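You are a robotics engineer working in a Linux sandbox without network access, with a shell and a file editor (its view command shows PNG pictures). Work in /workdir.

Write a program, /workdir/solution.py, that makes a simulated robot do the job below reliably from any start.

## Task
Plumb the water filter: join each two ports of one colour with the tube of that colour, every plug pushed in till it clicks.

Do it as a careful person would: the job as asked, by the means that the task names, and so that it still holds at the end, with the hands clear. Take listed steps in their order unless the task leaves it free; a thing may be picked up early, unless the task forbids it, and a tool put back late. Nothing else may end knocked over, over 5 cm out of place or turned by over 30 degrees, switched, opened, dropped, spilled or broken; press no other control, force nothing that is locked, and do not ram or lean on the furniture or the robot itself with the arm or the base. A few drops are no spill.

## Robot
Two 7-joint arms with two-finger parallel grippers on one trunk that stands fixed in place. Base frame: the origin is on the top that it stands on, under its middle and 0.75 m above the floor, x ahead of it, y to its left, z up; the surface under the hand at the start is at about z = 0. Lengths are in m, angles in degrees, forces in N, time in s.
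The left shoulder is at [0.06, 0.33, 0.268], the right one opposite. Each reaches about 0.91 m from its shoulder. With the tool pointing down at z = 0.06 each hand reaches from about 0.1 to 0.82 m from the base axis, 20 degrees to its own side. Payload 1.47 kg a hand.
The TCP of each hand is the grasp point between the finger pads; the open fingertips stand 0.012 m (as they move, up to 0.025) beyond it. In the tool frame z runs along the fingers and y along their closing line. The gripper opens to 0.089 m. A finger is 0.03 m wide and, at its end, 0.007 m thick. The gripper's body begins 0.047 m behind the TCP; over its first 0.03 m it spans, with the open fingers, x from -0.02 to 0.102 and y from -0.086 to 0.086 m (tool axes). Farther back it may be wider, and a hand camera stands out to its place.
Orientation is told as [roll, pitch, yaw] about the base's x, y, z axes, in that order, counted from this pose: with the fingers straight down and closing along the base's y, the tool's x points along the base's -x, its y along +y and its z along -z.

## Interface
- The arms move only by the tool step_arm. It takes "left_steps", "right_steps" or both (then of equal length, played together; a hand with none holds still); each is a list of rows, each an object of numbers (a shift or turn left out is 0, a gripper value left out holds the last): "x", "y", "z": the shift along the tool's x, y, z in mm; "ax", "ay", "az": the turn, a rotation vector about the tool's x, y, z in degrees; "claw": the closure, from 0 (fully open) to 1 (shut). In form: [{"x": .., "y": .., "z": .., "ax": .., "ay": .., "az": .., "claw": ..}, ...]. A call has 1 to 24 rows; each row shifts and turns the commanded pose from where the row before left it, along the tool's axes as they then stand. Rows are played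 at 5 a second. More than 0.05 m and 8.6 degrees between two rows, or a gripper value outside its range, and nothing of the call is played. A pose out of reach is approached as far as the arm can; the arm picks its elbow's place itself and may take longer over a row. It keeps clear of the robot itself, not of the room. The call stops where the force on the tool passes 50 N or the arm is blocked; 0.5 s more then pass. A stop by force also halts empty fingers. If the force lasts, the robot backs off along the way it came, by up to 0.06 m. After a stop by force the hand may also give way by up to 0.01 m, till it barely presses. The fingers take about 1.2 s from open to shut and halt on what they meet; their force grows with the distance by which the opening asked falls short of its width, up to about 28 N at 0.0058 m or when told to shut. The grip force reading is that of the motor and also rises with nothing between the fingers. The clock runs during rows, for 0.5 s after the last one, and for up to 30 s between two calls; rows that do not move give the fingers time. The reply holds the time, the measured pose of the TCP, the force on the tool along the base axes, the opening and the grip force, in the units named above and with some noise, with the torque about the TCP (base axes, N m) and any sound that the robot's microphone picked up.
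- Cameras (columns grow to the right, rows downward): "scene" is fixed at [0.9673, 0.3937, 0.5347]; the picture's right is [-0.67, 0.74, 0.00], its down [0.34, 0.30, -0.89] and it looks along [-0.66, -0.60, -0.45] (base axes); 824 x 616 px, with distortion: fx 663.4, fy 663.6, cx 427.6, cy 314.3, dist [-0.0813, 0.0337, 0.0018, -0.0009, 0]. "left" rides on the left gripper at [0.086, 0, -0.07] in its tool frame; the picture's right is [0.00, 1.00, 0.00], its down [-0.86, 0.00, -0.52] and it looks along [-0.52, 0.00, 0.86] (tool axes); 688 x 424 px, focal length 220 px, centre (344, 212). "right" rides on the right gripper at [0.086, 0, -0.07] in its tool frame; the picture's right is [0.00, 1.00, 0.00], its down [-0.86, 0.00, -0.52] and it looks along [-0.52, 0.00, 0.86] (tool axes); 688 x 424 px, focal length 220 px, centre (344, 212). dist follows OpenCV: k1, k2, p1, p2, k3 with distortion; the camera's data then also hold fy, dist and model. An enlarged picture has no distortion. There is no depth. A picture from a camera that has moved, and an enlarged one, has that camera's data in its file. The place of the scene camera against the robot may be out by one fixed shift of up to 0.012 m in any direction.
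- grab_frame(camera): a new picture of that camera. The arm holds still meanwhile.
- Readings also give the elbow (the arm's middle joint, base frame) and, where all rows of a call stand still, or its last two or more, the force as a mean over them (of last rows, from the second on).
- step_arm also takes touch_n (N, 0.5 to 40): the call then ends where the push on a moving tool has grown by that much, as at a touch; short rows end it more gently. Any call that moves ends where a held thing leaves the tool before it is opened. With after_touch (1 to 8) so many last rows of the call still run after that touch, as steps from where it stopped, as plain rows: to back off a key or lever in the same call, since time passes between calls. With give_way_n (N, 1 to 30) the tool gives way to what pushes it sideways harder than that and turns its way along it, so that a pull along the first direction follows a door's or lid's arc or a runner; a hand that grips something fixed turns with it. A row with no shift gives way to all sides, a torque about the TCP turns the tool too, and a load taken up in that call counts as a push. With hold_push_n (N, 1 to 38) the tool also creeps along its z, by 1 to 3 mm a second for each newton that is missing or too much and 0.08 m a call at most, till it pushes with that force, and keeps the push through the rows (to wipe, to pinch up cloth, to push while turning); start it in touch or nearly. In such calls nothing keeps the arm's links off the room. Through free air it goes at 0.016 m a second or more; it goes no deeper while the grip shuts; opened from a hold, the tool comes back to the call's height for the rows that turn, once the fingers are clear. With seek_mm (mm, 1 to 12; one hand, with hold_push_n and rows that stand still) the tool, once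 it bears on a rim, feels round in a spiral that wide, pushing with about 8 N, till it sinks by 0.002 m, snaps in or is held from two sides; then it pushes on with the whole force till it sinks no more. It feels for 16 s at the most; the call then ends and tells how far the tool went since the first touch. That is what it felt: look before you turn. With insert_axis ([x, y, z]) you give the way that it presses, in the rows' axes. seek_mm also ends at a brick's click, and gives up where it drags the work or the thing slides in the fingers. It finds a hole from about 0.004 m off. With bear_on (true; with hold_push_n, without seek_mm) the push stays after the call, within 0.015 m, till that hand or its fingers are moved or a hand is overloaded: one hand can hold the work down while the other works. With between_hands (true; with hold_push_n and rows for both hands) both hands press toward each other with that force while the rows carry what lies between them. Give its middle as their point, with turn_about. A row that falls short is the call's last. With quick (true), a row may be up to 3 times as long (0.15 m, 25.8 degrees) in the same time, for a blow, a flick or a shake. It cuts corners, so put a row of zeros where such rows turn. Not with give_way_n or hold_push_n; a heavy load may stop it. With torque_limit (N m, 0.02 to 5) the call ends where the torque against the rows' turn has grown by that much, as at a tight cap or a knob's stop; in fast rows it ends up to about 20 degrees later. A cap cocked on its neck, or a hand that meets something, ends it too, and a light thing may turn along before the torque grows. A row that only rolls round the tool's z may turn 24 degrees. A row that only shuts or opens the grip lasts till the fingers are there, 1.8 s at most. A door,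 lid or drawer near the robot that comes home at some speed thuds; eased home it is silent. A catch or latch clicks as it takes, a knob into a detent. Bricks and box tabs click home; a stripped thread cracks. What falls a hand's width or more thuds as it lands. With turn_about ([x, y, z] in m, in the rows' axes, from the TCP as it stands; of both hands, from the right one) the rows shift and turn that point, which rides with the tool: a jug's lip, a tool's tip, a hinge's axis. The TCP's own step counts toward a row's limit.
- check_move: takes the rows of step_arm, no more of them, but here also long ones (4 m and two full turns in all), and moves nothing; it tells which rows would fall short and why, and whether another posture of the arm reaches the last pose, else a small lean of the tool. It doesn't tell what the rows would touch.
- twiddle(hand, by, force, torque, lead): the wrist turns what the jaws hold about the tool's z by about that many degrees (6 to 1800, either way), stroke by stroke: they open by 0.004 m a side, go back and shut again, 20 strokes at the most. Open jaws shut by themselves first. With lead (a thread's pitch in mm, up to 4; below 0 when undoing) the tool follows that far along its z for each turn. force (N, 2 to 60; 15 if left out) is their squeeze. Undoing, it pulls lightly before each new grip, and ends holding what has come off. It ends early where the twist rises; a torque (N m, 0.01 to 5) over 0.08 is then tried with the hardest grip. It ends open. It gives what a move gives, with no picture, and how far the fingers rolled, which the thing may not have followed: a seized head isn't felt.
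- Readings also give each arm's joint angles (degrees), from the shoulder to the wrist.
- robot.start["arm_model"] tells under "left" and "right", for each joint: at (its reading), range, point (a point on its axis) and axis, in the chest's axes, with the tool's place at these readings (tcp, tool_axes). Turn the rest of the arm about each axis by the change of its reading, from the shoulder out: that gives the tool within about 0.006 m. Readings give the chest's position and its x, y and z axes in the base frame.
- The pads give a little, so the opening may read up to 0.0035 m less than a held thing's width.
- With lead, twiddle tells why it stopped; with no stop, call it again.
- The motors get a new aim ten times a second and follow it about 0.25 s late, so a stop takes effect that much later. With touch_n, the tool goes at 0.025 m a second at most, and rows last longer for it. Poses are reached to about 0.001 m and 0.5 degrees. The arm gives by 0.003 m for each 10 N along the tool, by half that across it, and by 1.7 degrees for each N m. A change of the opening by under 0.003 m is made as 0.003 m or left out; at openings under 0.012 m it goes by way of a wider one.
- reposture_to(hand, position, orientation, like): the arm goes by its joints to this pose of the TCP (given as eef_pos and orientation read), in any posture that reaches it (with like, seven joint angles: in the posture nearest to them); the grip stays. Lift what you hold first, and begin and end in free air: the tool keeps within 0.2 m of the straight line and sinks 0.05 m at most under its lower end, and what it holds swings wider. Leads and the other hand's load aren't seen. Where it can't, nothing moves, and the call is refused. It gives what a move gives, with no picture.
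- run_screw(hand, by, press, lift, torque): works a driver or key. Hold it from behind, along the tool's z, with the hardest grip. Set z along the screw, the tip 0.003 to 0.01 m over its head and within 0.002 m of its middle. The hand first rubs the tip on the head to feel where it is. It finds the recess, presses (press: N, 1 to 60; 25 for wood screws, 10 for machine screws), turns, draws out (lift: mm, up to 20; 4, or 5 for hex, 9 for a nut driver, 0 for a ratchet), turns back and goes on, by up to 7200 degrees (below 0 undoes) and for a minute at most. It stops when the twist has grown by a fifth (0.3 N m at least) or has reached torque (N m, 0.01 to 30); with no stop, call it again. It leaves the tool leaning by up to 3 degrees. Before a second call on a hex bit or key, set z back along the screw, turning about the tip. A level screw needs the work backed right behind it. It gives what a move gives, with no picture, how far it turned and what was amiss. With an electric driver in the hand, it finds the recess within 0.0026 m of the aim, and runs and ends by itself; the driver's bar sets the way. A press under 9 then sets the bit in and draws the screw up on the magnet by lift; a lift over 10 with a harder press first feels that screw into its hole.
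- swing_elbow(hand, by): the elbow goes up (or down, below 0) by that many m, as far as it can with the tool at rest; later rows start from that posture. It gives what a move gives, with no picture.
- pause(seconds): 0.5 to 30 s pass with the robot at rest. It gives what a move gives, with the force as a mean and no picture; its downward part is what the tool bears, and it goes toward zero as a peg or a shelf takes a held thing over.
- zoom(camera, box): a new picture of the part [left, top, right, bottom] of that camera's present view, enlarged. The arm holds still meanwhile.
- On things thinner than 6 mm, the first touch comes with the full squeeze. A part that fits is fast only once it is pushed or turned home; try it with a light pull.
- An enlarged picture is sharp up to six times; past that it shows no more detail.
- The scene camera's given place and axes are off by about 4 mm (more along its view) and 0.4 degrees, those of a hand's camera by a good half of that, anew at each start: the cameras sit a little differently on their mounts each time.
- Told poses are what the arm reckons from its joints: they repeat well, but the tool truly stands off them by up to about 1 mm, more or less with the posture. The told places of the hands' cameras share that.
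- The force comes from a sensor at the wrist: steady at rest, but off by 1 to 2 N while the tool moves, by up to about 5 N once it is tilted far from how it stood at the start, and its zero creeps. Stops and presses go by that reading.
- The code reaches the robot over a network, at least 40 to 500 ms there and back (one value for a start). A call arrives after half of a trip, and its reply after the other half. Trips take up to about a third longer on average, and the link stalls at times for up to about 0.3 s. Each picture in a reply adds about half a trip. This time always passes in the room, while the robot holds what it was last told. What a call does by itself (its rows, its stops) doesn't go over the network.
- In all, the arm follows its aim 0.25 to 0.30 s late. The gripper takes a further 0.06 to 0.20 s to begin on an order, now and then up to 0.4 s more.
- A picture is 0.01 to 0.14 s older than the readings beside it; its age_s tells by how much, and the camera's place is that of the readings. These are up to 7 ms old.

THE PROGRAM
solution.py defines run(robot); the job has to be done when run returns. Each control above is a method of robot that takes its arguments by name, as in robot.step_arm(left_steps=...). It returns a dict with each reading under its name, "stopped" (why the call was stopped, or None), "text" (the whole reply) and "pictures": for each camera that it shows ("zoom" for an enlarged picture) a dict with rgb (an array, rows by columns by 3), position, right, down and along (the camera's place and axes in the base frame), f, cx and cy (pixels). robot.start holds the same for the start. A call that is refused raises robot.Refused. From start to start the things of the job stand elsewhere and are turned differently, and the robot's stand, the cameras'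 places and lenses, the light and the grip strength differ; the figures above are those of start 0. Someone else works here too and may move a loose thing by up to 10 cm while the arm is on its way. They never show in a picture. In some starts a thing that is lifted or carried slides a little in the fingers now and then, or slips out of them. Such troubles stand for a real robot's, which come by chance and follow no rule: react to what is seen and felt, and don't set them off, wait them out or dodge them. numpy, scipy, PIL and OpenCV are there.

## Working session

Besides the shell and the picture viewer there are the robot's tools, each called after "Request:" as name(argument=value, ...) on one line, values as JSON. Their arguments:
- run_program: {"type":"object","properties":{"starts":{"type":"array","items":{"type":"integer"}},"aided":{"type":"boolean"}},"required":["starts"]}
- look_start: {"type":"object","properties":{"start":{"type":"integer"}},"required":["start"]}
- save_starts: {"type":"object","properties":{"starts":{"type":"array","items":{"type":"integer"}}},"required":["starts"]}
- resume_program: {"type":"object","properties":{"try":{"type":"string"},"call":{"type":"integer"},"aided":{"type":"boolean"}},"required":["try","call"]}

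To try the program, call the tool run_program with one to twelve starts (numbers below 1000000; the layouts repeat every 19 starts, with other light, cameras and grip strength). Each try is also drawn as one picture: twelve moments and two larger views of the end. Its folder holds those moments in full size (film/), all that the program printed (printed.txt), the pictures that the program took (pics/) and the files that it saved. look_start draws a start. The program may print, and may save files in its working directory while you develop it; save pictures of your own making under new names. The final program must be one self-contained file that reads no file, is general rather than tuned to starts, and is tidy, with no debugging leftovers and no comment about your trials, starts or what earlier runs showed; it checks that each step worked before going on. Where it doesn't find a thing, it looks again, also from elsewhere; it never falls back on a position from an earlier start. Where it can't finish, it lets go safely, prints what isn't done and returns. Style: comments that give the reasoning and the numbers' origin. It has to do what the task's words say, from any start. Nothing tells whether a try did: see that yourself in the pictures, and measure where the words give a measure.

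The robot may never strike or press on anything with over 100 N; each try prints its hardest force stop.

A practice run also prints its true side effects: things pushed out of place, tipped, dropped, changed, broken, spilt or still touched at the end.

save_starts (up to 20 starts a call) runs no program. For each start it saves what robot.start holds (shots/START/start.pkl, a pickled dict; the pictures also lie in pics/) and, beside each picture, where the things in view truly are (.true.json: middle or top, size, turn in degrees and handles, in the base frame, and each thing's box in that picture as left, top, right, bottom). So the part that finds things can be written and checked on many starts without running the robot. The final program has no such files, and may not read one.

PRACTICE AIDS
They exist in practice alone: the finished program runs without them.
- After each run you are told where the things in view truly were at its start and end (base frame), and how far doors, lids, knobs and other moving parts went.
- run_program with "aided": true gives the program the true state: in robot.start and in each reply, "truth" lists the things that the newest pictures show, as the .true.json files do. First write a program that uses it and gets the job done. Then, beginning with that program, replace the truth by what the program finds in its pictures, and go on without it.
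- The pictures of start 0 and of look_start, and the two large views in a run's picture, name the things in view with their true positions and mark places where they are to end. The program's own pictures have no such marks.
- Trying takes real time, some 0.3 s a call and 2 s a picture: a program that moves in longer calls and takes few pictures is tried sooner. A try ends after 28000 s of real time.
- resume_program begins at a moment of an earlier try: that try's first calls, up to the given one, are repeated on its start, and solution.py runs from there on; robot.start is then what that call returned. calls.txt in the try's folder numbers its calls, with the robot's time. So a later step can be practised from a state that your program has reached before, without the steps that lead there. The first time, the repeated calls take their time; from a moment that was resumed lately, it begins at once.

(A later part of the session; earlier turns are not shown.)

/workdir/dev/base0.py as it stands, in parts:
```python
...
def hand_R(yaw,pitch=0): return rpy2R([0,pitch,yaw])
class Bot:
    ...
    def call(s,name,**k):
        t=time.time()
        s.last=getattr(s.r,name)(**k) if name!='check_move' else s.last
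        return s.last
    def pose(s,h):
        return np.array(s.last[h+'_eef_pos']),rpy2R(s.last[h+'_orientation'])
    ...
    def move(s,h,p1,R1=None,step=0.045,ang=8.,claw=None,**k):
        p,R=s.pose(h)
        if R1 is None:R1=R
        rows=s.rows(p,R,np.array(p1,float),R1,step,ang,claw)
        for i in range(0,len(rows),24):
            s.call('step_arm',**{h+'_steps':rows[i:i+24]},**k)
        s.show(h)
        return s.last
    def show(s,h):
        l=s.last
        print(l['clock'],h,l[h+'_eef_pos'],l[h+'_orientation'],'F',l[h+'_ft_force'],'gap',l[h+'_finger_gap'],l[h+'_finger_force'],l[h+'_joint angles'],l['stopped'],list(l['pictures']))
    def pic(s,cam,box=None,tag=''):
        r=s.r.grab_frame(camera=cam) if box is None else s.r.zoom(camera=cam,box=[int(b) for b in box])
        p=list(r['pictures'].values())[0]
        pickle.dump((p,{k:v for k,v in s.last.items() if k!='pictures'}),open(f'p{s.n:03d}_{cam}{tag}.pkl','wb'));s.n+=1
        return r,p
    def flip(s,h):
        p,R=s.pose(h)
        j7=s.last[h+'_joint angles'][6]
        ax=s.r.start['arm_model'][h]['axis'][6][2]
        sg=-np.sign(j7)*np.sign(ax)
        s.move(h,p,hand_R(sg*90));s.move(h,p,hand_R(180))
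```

View /workdir/runs/003_start5/pics/002_zoom.png

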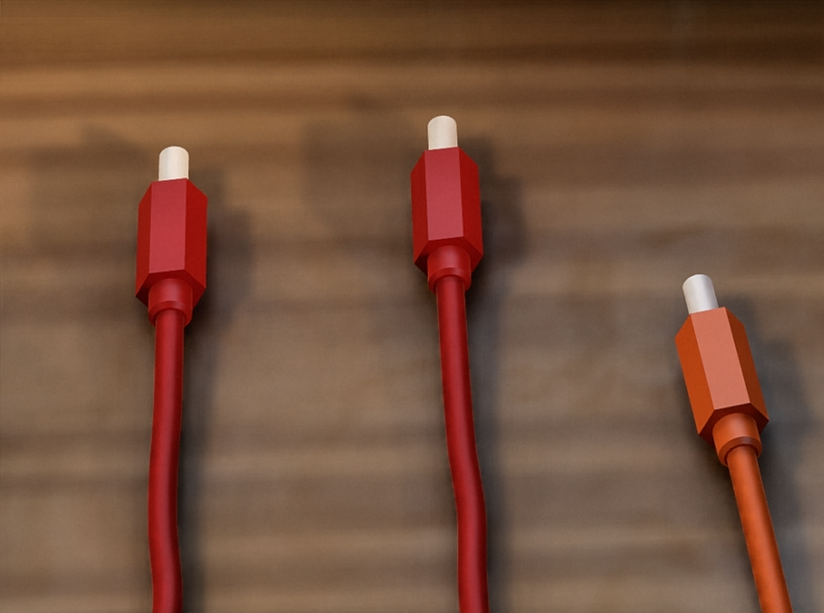

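```bash
cd /workdir; cat > dev/mont.py <<'EOF'
import sys
from PIL import Image, ImageDraw
out=sys.argv[1]; cols=int(sys.argv[2]); sc=float(sys.argv[3]); fs=sys.argv[4:]
ims=[Image.open(f).convert('RGB') for f in fs]
ims=[i.resize((int(i.width*sc),int(i.height*sc)),Image.LANCZOS) for i in ims]
w=max(i.width for i in ims);h=max(i.height for i in ims)
W=Image.new('RGB',(w*cols,h*((len(ims)+cols-1)//cols)))
for k,i in enumerate(ims):
    ImageDraw.Draw(i).text((3,3),fs[k].split('/')[-1],fill=(255,255,0))
    W.paste(i,(w*(k%cols),h*(k//cols)))
W.save(out)
EOF
cd runs/003_start5/pics; python3 /workdir/dev/mont.py /tmp/a.png 2 1 011_right.png 014_right.png 015_zoom.png 016_zoom.png 018_right.png 019_scene.png
```

```text
(no output)
```

View /tmp/a.png

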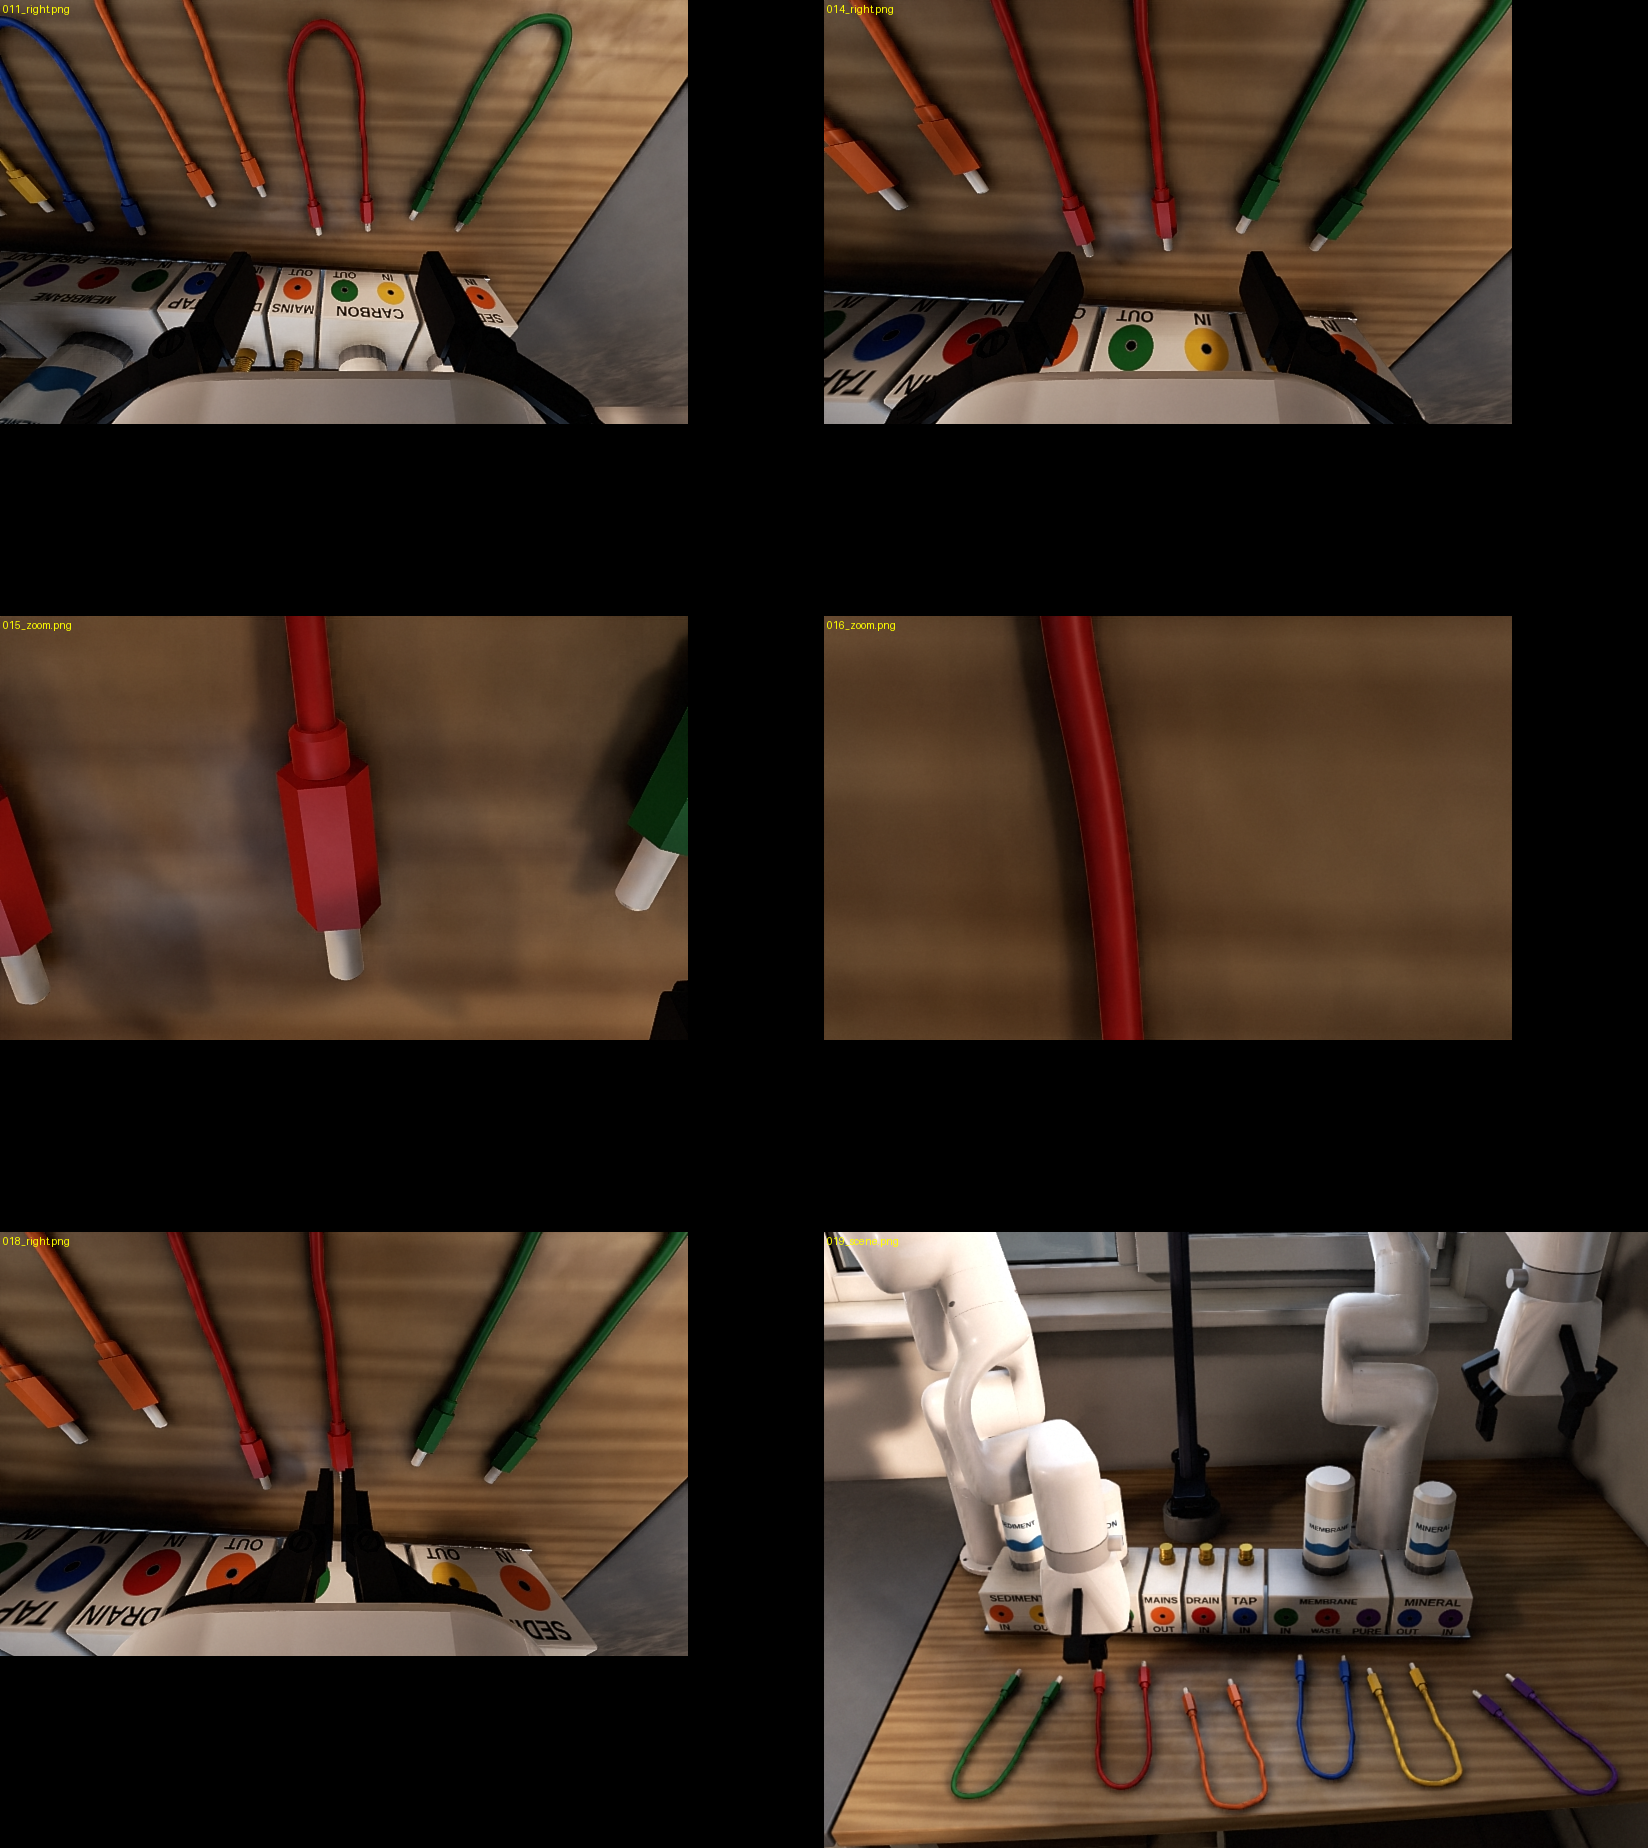

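```bash
cd /workdir; cat > dev/geo.py <<'EOF'
import numpy as np, pickle, cv2, json
def load(f):
    if f.endswith('.pkl'): return pickle.load(open(f,'rb'))[0]
    p=json.load(open(f.replace('.png','.json')));p={k:(np.array(v) if isinstance(v,list) else v) for k,v in p.items()}
    p['rgb']=cv2.imread(f)[...,::-1].copy();return p
def ray(p,u,v):
    x,y=(u-p['cx'])/p['f'],(v-p['cy'])/p.get('fy',p['f'])
    if 'dist' in p:
        x,y=cv2.undistortPoints(np.array([[[x,y]]],float),np.eye(3),np.array(p['dist'],float))[0,0]
    d=x*p['right']+y*p['down']+p['along'];return d/np.linalg.norm(d)
def tri(obs):
    A=0;b=0
    for p,u,v in obs:
        d=ray(p,u,v);M=np.eye(3)-np.outer(d,d);A=A+M;b=b+M@p['position']
    X=np.linalg.solve(A,b)
    return X,[np.linalg.norm(np.cross(X-p['position'],ray(p,u,v))) for p,u,v in obs]
def onz(p,u,v,z):
    d=ray(p,u,v);return p['position']+d*(z-p['position'][2])/d[2]
def onplane(p,u,v,P,n):
    d=ray(p,u,v);return p['position']+d*((P-p['position'])@n)/(d@n)
np.set_printoptions(precision=4,suppress=True,linewidth=160)
EOF
cd dev; python3 -c "
from geo import *
D='../runs/003_start5/pics/'
a=load(D+'011_right.png');b=load(D+'014_right.png');s=load(D+'000_scene.png');z=load(D+'015_zoom.png')
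print(tri([(a,344,289.5),(b,307,345.5)]),tri([(a,390.5,292.5),(b,382.5,348.5)]))
print(tri([(s,297,384),(b,307,345.5)]))
P=tri([(a,344,289.5),(b,307,345.5)])[0]
for u,v in [(177,382),(217,383),(257,383),(297,384),(338,384),(379,384),(420,385),(461,385),(503,385),(544,386),(585,386),(626,386)]: print(onplane(s,u,v,P,np.array([1,0,0])))
print('top',onplane(s,300,355,P,np.array([1,0,0])))
for n,u,v,h in [('rear top',322,172,.013),('front top',338,314,.013),('tip',346,348,.0065),('collar',317,118,.0065),('l',278,155,.0065),('r',368,150,.0065),('stem l',327,335,.0065),('stem r',361,332,.0065),('tube l',292,60,.0065),('tube r',329,60,.0065),('collar l',290,130,.0065),('collar r',348,125,.0065)]: print(n,onz(z,u,v,h))
"
cd ..; cat > dev/e2.py <<'EOF'
def run(robot):
    b=Bot(robot)
    b.flip('right')
    b.move('left',[0.35,0.40,0.35]); b.flip('left')
    b.move('right',[0.38,-0.09,0.15],hand_R(180))
    b.move('right',[0.38,-0.09,0.06],hand_R(180),claw=0.8)
    # left hand camera looks along -y at the right hand
    b.move('left',[0.38,0.30,0.30],hand_R(-90))
    R=Rot.from_euler('x',-35,degrees=True).as_matrix()@hand_R(90)
    b.move('left',[0.38,0.30,0.30],hand_R(180))
    b.move('left',[0.38,0.30,0.30],hand_R(90))
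    b.move('left',[0.38,0.20,0.16],R)
    r,p=b.pic('left')
    b.move('right',[0.38,-0.09,0.12],hand_R(180),claw=0.8)
    r,p=b.pic('left')
    r,p=b.pic('left',[229,60,459,202])
    r,p=b.pic('left',[229,140,459,282])
    r,p=b.pic('right',[258,200,430,306])
    r,p=b.pic('scene')
EOF
cat dev/base0.py dev/e2.py > solution.py
```

```text
(array([ 0.2818, -0.0895,  0.0375]), [np.float64(0.0006296631115112459), np.float64(0.0006296631115112389)]) (array([ 0.2756, -0.1478,  0.0365]), [np.float64(0.00037638139895836115), np.float64(0.0003763813989583575)])
(array([ 0.268, -0.088,  0.031]), [np.float64(0.0003332106839109734), np.float64(0.0003332106839109267)])
[ 0.2818 -0.2537  0.0543]
[ 0.2818 -0.1979  0.0499]
[ 0.2818 -0.1418  0.0473]
[ 0.2818 -0.0857  0.0428]
[ 0.2818 -0.0277  0.0399]
[0.2818 0.0307 0.0371]
[0.2818 0.0894 0.0322]
[0.2818 0.1488 0.0292]
[0.2818 0.2103 0.026 ]
[0.2818 0.2713 0.0208]
[0.2818 0.3331 0.0175]
[0.2818 0.3959 0.014 ]
top [ 0.2818 -0.0761  0.0944]
rear top [ 0.3917 -0.1146  0.013 ]
front top [ 0.3649 -0.117   0.013 ]
tip [ 0.3522 -0.1183  0.0065]
collar [ 0.3976 -0.1138  0.0065]
l [ 0.3912 -0.1075  0.0065]
r [ 0.3921 -0.1217  0.0065]
stem l [ 0.3551 -0.1149  0.0065]
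stem r [ 0.3559 -0.121   0.0065]
tube l [ 0.407  -0.1102  0.0065]
tube r [ 0.407  -0.1157  0.0065]
collar l [ 0.3955 -0.1095  0.0065]
collar r [ 0.3964 -0.1185  0.0065]
```

Request:
run_program(starts=[5], aided=true)

```text
start 5: the program ran to its end; ended at 31 s after 18 calls; force stops 0; side effects: none; picture: runs/004_start5/film.png
truly, at the start (base frame, m): green tube middle [0.482, -0.238, 0.004]; green plug middle [0.371, -0.238, 0.007], turned 74.0 degrees; green plug middle [0.387, -0.18, 0.007], turned 74.0 degrees; red tube middle [0.474, -0.081, 0.004]; red plug middle [0.372, -0.122, 0.007], turned 96.0 degrees; red plug middle [0.366, -0.062, 0.007], turned 96.0 degrees; orange tube middle [0.516, 0.049, 0.004]; orange plug middle [0.419, -0.001, 0.007], turned 102.0 degrees; orange plug middle [0.406, 0.058, 0.007], turned 102.0 degrees; blue tube middle [0.475, 0.17, 0.004]; blue plug middle [0.367, 0.15, 0.007], turned 85.0 degrees; blue plug middle [0.372, 0.21, 0.007], turned 85.0 degrees; yellow tube middle [0.501, 0.285, 0.004]; yellow plug middle [0.399, 0.245, 0.007], turned 96.0 degrees; yellow plug middle [0.393, 0.305, 0.007], turned 96.0 degrees; purple tube middle [0.53, 0.455, 0.004]
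truly, at the end (base frame, m): green tube middle [0.482, -0.238, 0.004]; green plug middle [0.371, -0.238, 0.007], turned 74.0 degrees; green plug middle [0.387, -0.18, 0.007], turned 74.0 degrees; red tube middle [0.474, -0.081, 0.004]; red plug middle [0.372, -0.122, 0.007], turned 96.0 degrees; red plug middle [0.366, -0.062, 0.007], turned 96.0 degrees; orange tube middle [0.516, 0.049, 0.004]; orange plug middle [0.419, -0.001, 0.007], turned 102.0 degrees; orange plug middle [0.406, 0.058, 0.007], turned 102.0 degrees; blue tube middle [0.475, 0.17, 0.004]; blue plug middle [0.367, 0.15, 0.007], turned 85.0 degrees; blue plug middle [0.372, 0.21, 0.007], turned 85.0 degrees; yellow tube middle [0.501, 0.285, 0.004]; yellow plug middle [0.399, 0.245, 0.007], turned 96.0 degrees; yellow plug middle [0.393, 0.305, 0.007], turned 96.0 degrees; purple tube middle [0.53, 0.455, 0.004]
3.0 right [0.3814, -0.0891, 0.3844] [-0.2, -0.2, -89.9] F [-0.2, -0.1, 0.2] gap 0.0889 0.0 [30.2, -13.7, 5.6, 105.5, 1.3, 88.4, -54.4] None []
6.1 right [0.3816, -0.0893, 0.3844] [-0.1, 0.2, 179.9] F [0.1, -0.2, 0.4] gap 0.0889 0.1 [19.8, -14.6, 14.3, 106.0, 3.5, 87.9, 33.6] None []
8.5 left [0.35, 0.3994, 0.3502] [0.0, 0.0, 0.0] F [0.1, 0.2, 0.2] gap 0.0889 0.1 [56.8, -55.0, -39.6, 125.2, -32.1, 100.7, -155.2] None []
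12.3 left [0.3505, 0.4005, 0.3502] [0.1, 0.0, 90.1] F [0.0, -0.1, -0.1] gap 0.0889 0.0 [31.2, -42.0, -29.1, 126.9, -19.0, 91.3, -81.6] None []
15.3 left [0.3494, 0.3992, 0.3504] [-0.2, 0.1, -180.0] F [0.1, 0.3, 0.1] gap 0.0889 0.1 [7.3, -36.6, -14.1, 127.9, -8.5, 87.7, -3.7] None []
17.1 right [0.38, -0.0896, 0.1512] [0.0, 0.1, 179.9] F [0.3, 0.0, 0.2] gap 0.0889 0.1 [19.9, -7.6, 16.8, 138.5, 2.9, 48.7, 34.7] None []
18.8 right [0.3796, -0.0899, 0.0592] [-0.1, 0.0, -179.9] F [-0.2, 0.3, 0.3] gap 0.0177 0.1 [19.5, 5.0, 17.1, 143.2, -2.6, 32.0, 38.7] None []
21.8 left [0.38, 0.2999, 0.3005] [0.0, -0.2, -89.6] F [-0.2, 0.3, 0.4] gap 0.0889 0.0 [-10.3, -31.9, 12.1, 133.5, 6.7, 77.8, 89.0] None []
24.8 left [0.3803, 0.2996, 0.2997] [0.1, -0.1, 179.7] F [0.4, 0.0, 0.4] gap 0.0889 0.1 [8.8, -30.8, -2.7, 133.5, -1.3, 77.4, 6.4] None []
27.8 left [0.3798, 0.2997, 0.3] [0.0, 0.1, 90.0] F [-0.2, 0.3, 0.0] gap 0.0889 0.1 [29.0, -33.0, -18.3, 133.4, -10.0, 78.4, -74.4] None []
29.4 left [0.3805, 0.201, 0.1604] [0.3, 34.9, 90.2] F [0.2, 0.2, 0.0] gap 0.0889 0.0 [46.4, -27.0, -42.1, 155.1, 24.8, 44.0, -100.7] None []
30.5 right [0.3802, -0.0898, 0.1203] [-0.2, 0.1, -179.9] F [0.4, 0.2, 0.0] gap 0.0177 0.0 [19.3, -4.0, 17.5, 140.7, 1.9, 43.0, 35.3] None []
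```

```bash
cd /workdir/runs/004_start5/pics; ls; python3 /workdir/dev/mont.py /tmp/a.png 2 1 $(ls *.png | grep -v ^000)
```

```text
000_left.json
000_left.png
000_right.json
000_right.png
000_scene.json
000_scene.png
016_left.json
016_left.png
019_left.json
019_left.png
020_zoom.json
020_zoom.png
021_zoom.json
021_zoom.png
022_zoom.json
022_zoom.png
023_scene.json
023_scene.png
```

View /tmp/a.png

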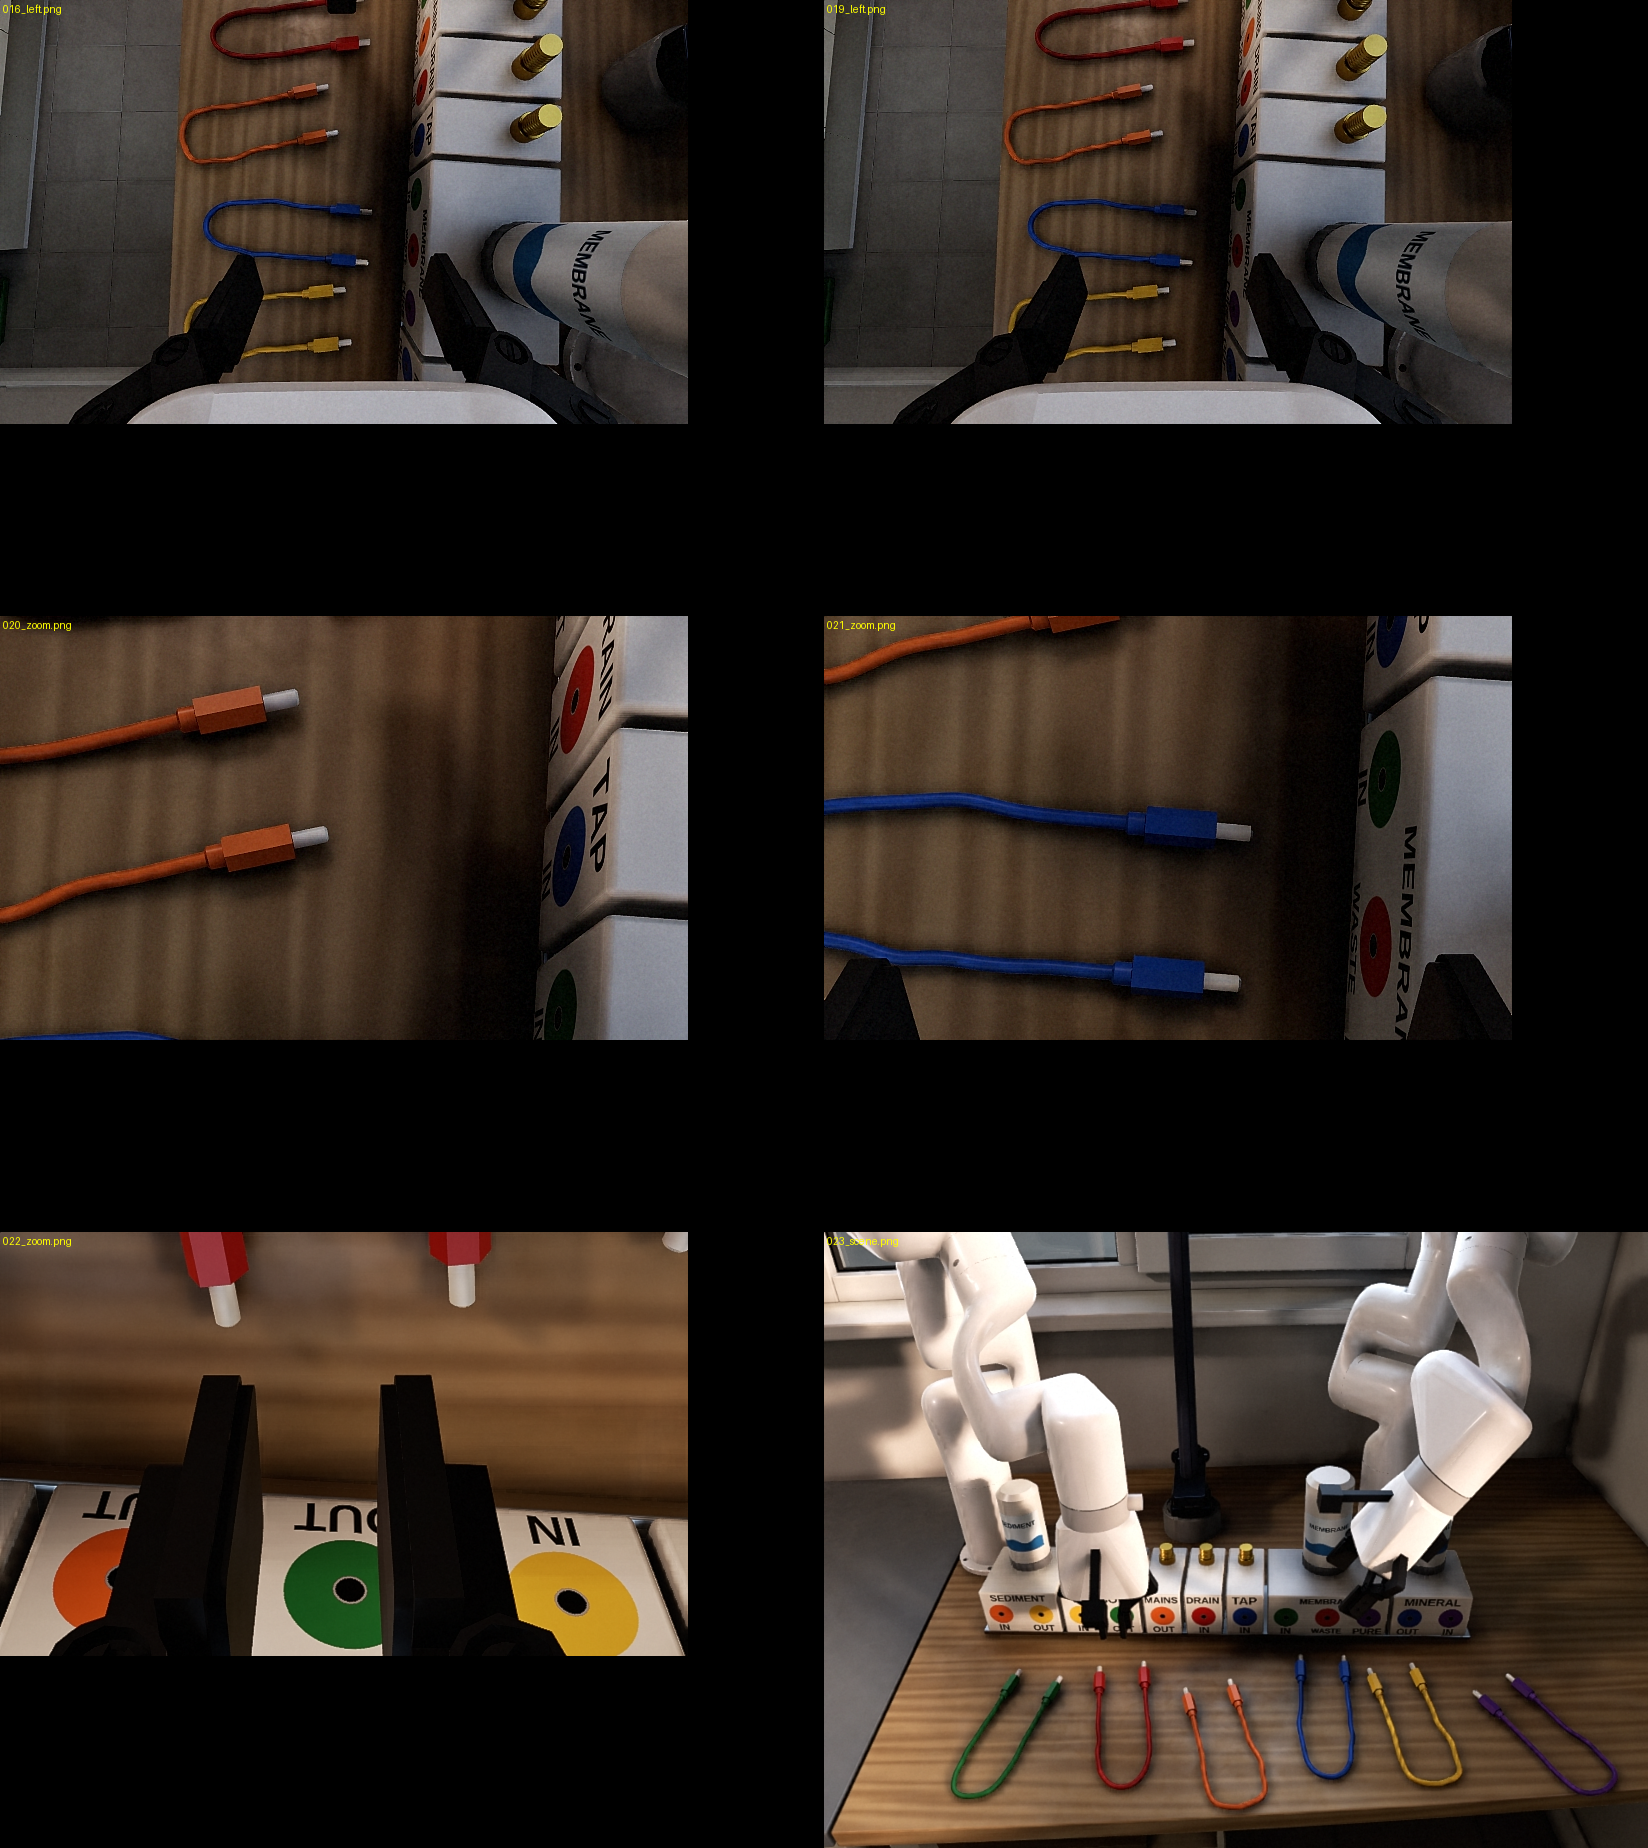

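```bash
cd /workdir/dev; python3 -c "
from geo import *
D='../runs/003_start5/pics/';E='../runs/004_start5/pics/'
a=load(D+'011_right.png');b=load(D+'014_right.png');s=load(D+'000_scene.png')
l=load(E+'016_left.png');z1=load(E+'020_zoom.png');z2=load(E+'021_zoom.png');z3=load(E+'022_zoom.png');s2=load(E+'023_scene.png')
print(l['position'])
print('green',tri([(a,344,289.5),(b,307,345.5),(z3,349.5,358)]),'yellow',tri([(a,390.5,292.5),(b,382.5,348.5),(z3,572,370)]))
for n,z,u,v in [('red',z1,575,85),('blue',z1,567,241),('green',z2,559,163),('red',z2,549,328)]: print(n,onz(z,u,v,.034),onz(z,u,v,.03))
print('red',tri([(z1,575,85),(b,150,339)]),'blue',tri([(z1,567,241),(b,69,335)]))
for n,u,v in [('collar0',304,206),('body0',321,208),('body1',392,214),('tip',427,216)]: print(n,onz(z2,u,v,.0065),onz(z2,u,v,.01))
print('top edge',tri([(l,433,161),(s,440,353)]))
print('brass top',tri([(l,549,117),(s,421,315)]))
for u,v in [(433,161),(561,165),(422,360),(482,255),(520,222)]: print(onz(l,u,v,.085))
print('canister top',tri([(s,505,242),(load('../shots/5/pics/000_left.png'),344,100)]))
print('disc',[onplane(z3,u,v,np.array([.277,-.088,.034]),np.array([1,-.1,0])) for u,v in [(284,358),(349.5,358),(345,308),(347,417),(333,358),(366,358)]])
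"
cd ..;python3 dev/mont.py /tmp/a.png 2 1 shots/5/pics/000_left.png shots/5/pics/000_right.png
```

```text
[0.3801 0.1699 0.267 ]
green (array([ 0.2809, -0.0894,  0.0372]), [np.float64(0.0007732280581765347), np.float64(0.0005170271816273328), np.float64(0.0003087255200224707)]) yellow (array([ 0.2752, -0.1479,  0.0363]), [np.float64(0.00038331854392030995), np.float64(0.0003769972466133421), np.float64(7.026657003227772e-05)])
red [0.2941 0.018  0.034 ] [0.2926 0.0154 0.03  ]
blue [0.2983 0.077  0.034 ] [0.2969 0.0754 0.03  ]
green [0.3024 0.136  0.034 ] [0.3011 0.1354 0.03  ]
red [0.3072 0.1945 0.034 ] [0.3059 0.195  0.03  ]
red (array([0.2958, 0.0217, 0.0406]), [np.float64(0.0007947851313334451), np.float64(0.0007947851313334427)]) blue (array([0.2994, 0.0788, 0.0399]), [np.float64(0.0010214964370653978), np.float64(0.001021496437065461)])
collar0 [0.3953 0.1493 0.0065] [0.3951 0.1496 0.01  ]
body0 [0.3885 0.1501 0.0065] [0.3884 0.1504 0.01  ]
body1 [0.3603 0.1525 0.0065] [0.3605 0.1527 0.01  ]
tip [0.3463 0.1533 0.0065] [0.3468 0.1535 0.01  ]
top edge (array([0.3123, 0.1187, 0.1096]), [np.float64(0.004025773104184542), np.float64(0.00402577310418454)])
brass top (array([0.2379, 0.0944, 0.1224]), [np.float64(0.001649096442629698), np.float64(0.0016490964426297495)])
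[0.3043 0.1151 0.085 ]
[0.1961 0.1184 0.085 ]
[0.3172 0.2764 0.085 ]
[0.266  0.1936 0.085 ]
[0.2333 0.1665 0.085 ]
canister top (array([0.2737, 0.1932, 0.2581]), [np.float64(0.0067369571203852304), np.float64(0.0067369571203852105)])
disc [array([ 0.2786, -0.0724,  0.0357]), array([ 0.2769, -0.0895,  0.0342]), array([ 0.277 , -0.0883,  0.0172]), array([ 0.2769, -0.0888,  0.052 ]), array([ 0.2773, -0.0851,  0.0346]), array([ 0.2764, -0.0939,  0.0338])]
```

View /tmp/a.png

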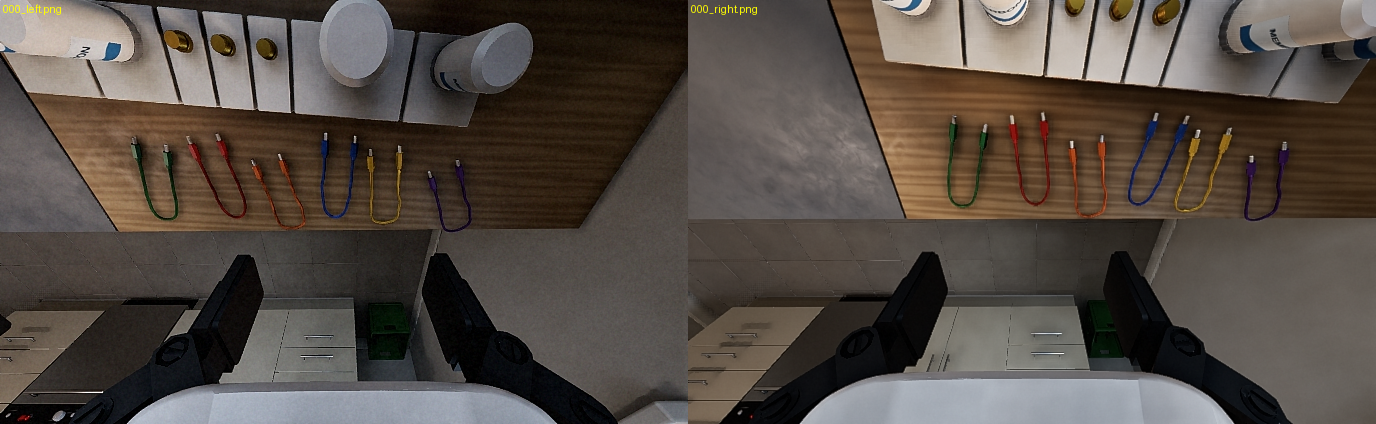

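```bash
cd /workdir; cat >> dev/base0.py <<'EOF'
def dirR(ang,tilt):
    # tool x points along heading ang (deg), fingers lean towards -heading
    return Rot.from_euler('z',ang,degrees=True).as_matrix()@Rot.from_euler('y',tilt,degrees=True).as_matrix()@np.diag([1.,-1,-1])
def u(a): return np.array([np.cos(np.radians(a)),np.sin(np.radians(a)),0])
Z=np.array([0,0,1.])
def claw(g): return 1-g/0.0889
def tru(b,name):
    for t in b.last.get('truth',[]):
        if name in t['name']: print('   ',t)
EOF
cat > dev/e3.py <<'EOF'
def run(robot):
    b=Bot(robot)
    b.flip('right')
    b.move('left',[0.35,0.40,0.35]); b.flip('left')
    T=10
    # finger length
    b.move('right',[0.50,-0.16,0.06],dirR(0,0),claw=claw(.013))
    b.move('right',[0.50,-0.16,0.01],dirR(0,0),step=0.003,touch_n=3); print(b.last['text'])
    b.move('right',[0.50,-0.16,0.06],dirR(0,0),claw=claw(.030))
    b.move('right',[0.50,-0.16,0.01],dirR(0,0),step=0.003,touch_n=3)
    b.move('right',[0.50,-0.16,0.08],dirR(0,0))
    # side camera
    Rl=Rot.from_euler('x',-35,degrees=True).as_matrix()@hand_R(-90)
    b.move('left',[0.36,0.25,0.25],hand_R(-90))
    b.move('left',[0.40,0.10,0.16],Rl)
    c=np.array([0.387,-0.18,0.0065]);a=-16
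    R=dirR(a,T)
    F=c+u(a)*0.0125;F[2]=0.004
    P=F-R[:,2]*0.0235
    b.move('right',P+Z*0.05,R)
    b.move('right',P,R,step=0.01)
    b.pic('right',[258,180,430,286])
    b.call('step_arm',right_steps=[dict(claw=1.)]);b.show('right');tru(b,'green')
    b.pic('right',[258,180,430,286]);b.pic('left')
    b.move('right',P+Z*0.03,R,step=0.01)
    b.pic('right',[258,180,430,286]);tru(b,'green')
    port=np.array([0.2809,-0.0894,0.0355]);a=-5.3;R=dirR(a,T)
    def at(d): return port+u(a)*(0.0215+0.0125+d)-Z*0.0025-R[:,2]*0.0235
    b.move('right',at(0.01),R,step=0.02)
    b.pic('right',[258,200,430,306]);b.pic('left');b.pic('left',[258,130,430,236]);b.pic('scene');tru(b,'green')
    ax=R.T@(-u(a))
    b.call('step_arm',right_steps=[{}]*3,hold_push_n=20,seek_mm=5,insert_axis=[float(v) for v in ax]);print(b.last['text'])
    b.pic('right',[258,200,430,306]);b.pic('left',[258,130,430,236]);tru(b,'green')
    b.call('step_arm',right_steps=[dict(claw=claw(.025))]);b.show('right')
    p,_=b.pose('right')
    b.move('right',p+Z*0.06+u(a)*0.03,R,step=0.02)
    b.pic('right');b.pic('left',[258,130,430,236]);b.pic('scene');tru(b,'green')
EOF
cat dev/base0.py dev/e3.py > solution.py
```

```text
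(no output)
```

Request:
run_program(starts=[5], aided=true)

```text
start 5: the program ran to its end; ended at 60 s after 33 calls; force stops 0; side effects: none; picture: runs/005_start5/film.png
truly, at the start (base frame, m): green tube middle [0.482, -0.238, 0.004]; green plug middle [0.371, -0.238, 0.007], turned 74.0 degrees; green plug middle [0.387, -0.18, 0.007], turned 74.0 degrees; red tube middle [0.474, -0.081, 0.004]; red plug middle [0.372, -0.122, 0.007], turned 96.0 degrees; red plug middle [0.366, -0.062, 0.007], turned 96.0 degrees; orange tube middle [0.516, 0.049, 0.004]; orange plug middle [0.419, -0.001, 0.007], turned 102.0 degrees; orange plug middle [0.406, 0.058, 0.007], turned 102.0 degrees; blue tube middle [0.475, 0.17, 0.004]; blue plug middle [0.367, 0.15, 0.007], turned 85.0 degrees; blue plug middle [0.372, 0.21, 0.007], turned 85.0 degrees; yellow tube middle [0.501, 0.285, 0.004]; yellow plug middle [0.399, 0.245, 0.007], turned 96.0 degrees; yellow plug middle [0.393, 0.305, 0.007], turned 96.0 degrees; purple tube middle [0.53, 0.455, 0.004]
truly, at the end (base frame, m): green tube middle [0.425, -0.134, 0.006]; green plug middle [0.351, -0.238, 0.007], turned 129.0 degrees; green plug middle [0.307, -0.09, 0.007], turned 87.0 degrees; red tube middle [0.474, -0.081, 0.004]; red plug middle [0.372, -0.122, 0.007], turned 96.0 degrees; red plug middle [0.366, -0.062, 0.007], turned 96.0 degrees; orange tube middle [0.516, 0.049, 0.004]; orange plug middle [0.419, -0.001, 0.007], turned 102.0 degrees; orange plug middle [0.406, 0.058, 0.007], turned 102.0 degrees; blue tube middle [0.475, 0.17, 0.004]; blue plug middle [0.367, 0.15, 0.007], turned 85.0 degrees; blue plug middle [0.372, 0.21, 0.007], turned 85.0 degrees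; yellow tube middle [0.501, 0.285, 0.004]; yellow plug middle [0.399, 0.245, 0.007], turned 96.0 degrees; yellow plug middle [0.393, 0.305, 0.007], turned 96.0 degrees; purple tube middle [0.53, 0.455, 0.004]
-0.094, 0.033], [0.377, -0.228, 0.007]], 'top_z': 0.033}
    {'name': 'green plug', 'centre': [0.355, -0.244, 0.007], 'size': [0.015, 0.013, 0.043], 'yaw': 127.0, 'tilt': 90, 'foot_top_z': [-0.001, 0.015]}
    {'name': 'green plug', 'centre': [0.312, -0.092, 0.033], 'size': [0.015, 0.013, 0.043], 'yaw': 86.0, 'tilt': 90, 'foot_top_z': [0.025, 0.042]}
clock: 56.9
left_eef_pos: [0.3999, 0.0988, 0.1608]
left_orientation: [0.3, -35.3, -90.4]
left_ft_force: [-0.1, 0.4, 0.2]
left_mean force: [0.02, 0.19, 0.24]
left_torque: [-0.04, -0.05, 0.04]
left_finger_gap: 0.0889
left_finger_force: 0.0
left_joint angles: [6.4, -11.9, 14.9, 146.8, 55.1, 45.1, 70.5]
left_elbow: [0.048, 0.3179, 0.565]
right_eef_pos: [0.3227, -0.0885, 0.0631]
right_orientation: [0.3, -9.4, 174.6]
right_ft_force: [6.0, -1.5, -0.7]
right_mean force: [7.92, -0.73, -0.51]
right_torque: [-0.15, -0.15, 0.06]
right_finger_gap: 0.0133
right_finger_force: 27.3
right_joint angles: [21.7, 1.1, 18.0, 145.6, 9.4, 40.6, 37.5]
right_elbow: [0.1059, -0.294, 0.5601]
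right joints allow a turn about the tool's z of: [130.0, -210.0]
the right tool went since the first touch: [-0.0005, 0.0041, 0.006]
chest position: [-0.0001, -0.0, 0.2681]
chest axes: [[1.0, 0.0, 0.0], [0.0, 1.0, 0.0], [0.0, 0.0, 1.0]]
    {'name': 'green tube', 'centre': [0.424, -0.134, 0.02], 'corners': [[0.486, -0.133, 0.007], [0.471, -0.096, 0.026], [0.334, -0.089, 0.041], [0.374, -0.224, 0.007]], 'top_z': 0.041}
    {'name': 'green plug', 'centre': [0.353, -0.242, 0.007], 'size': [0.015, 0.013, 0.043], 'yaw': 131.0, 'tilt': 90, 'foot_top_z': [-0.001, 0.016]}
    {'name': 'green plug', 'centre': [0.307, -0.087, 0.038], 'size': [0.015, 0.013, 0.043], 'yaw': 89.0, 'tilt': 84, 'foot_top_z': [0.027, 0.049]}
58.7 right [0.3228, -0.0884, 0.0631] [0.2, -9.4, 174.6] F [0.1, 0.7, 0.0] gap 0.0247 0.1 [21.7, 1.1, 18.1, 145.6, 9.4, 40.6, 37.5] None []
60.1 right [0.3496, -0.0913, 0.1216] [0.1, -10.4, 174.7] F [0.2, 0.2, -0.3] gap 0.0247 0.0 [19.8, -3.2, 16.2, 138.1, 9.5, 53.3, 34.9] None []
    {'name': 'green tube', 'centre': [0.425, -0.134, 0.006], 'corners': [[0.488, -0.135, 0.008], [0.472, -0.094, 0.008], [0.334, -0.091, 0.007], [0.373, -0.22, 0.007]], 'top_z': 0.009}
    {'name': 'green plug', 'centre': [0.351, -0.238, 0.007], 'size': [0.015, 0.013, 0.043], 'yaw': 129.0, 'tilt': 90, 'foot_top_z': [0.0, 0.013]}
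    {'name': 'green plug', 'centre': [0.307, -0.09, 0.007], 'size': [0.015, 0.013, 0.043], 'yaw': 87.0, 'tilt': 90, 'foot_top_z': [0.0, 0.013]}
```

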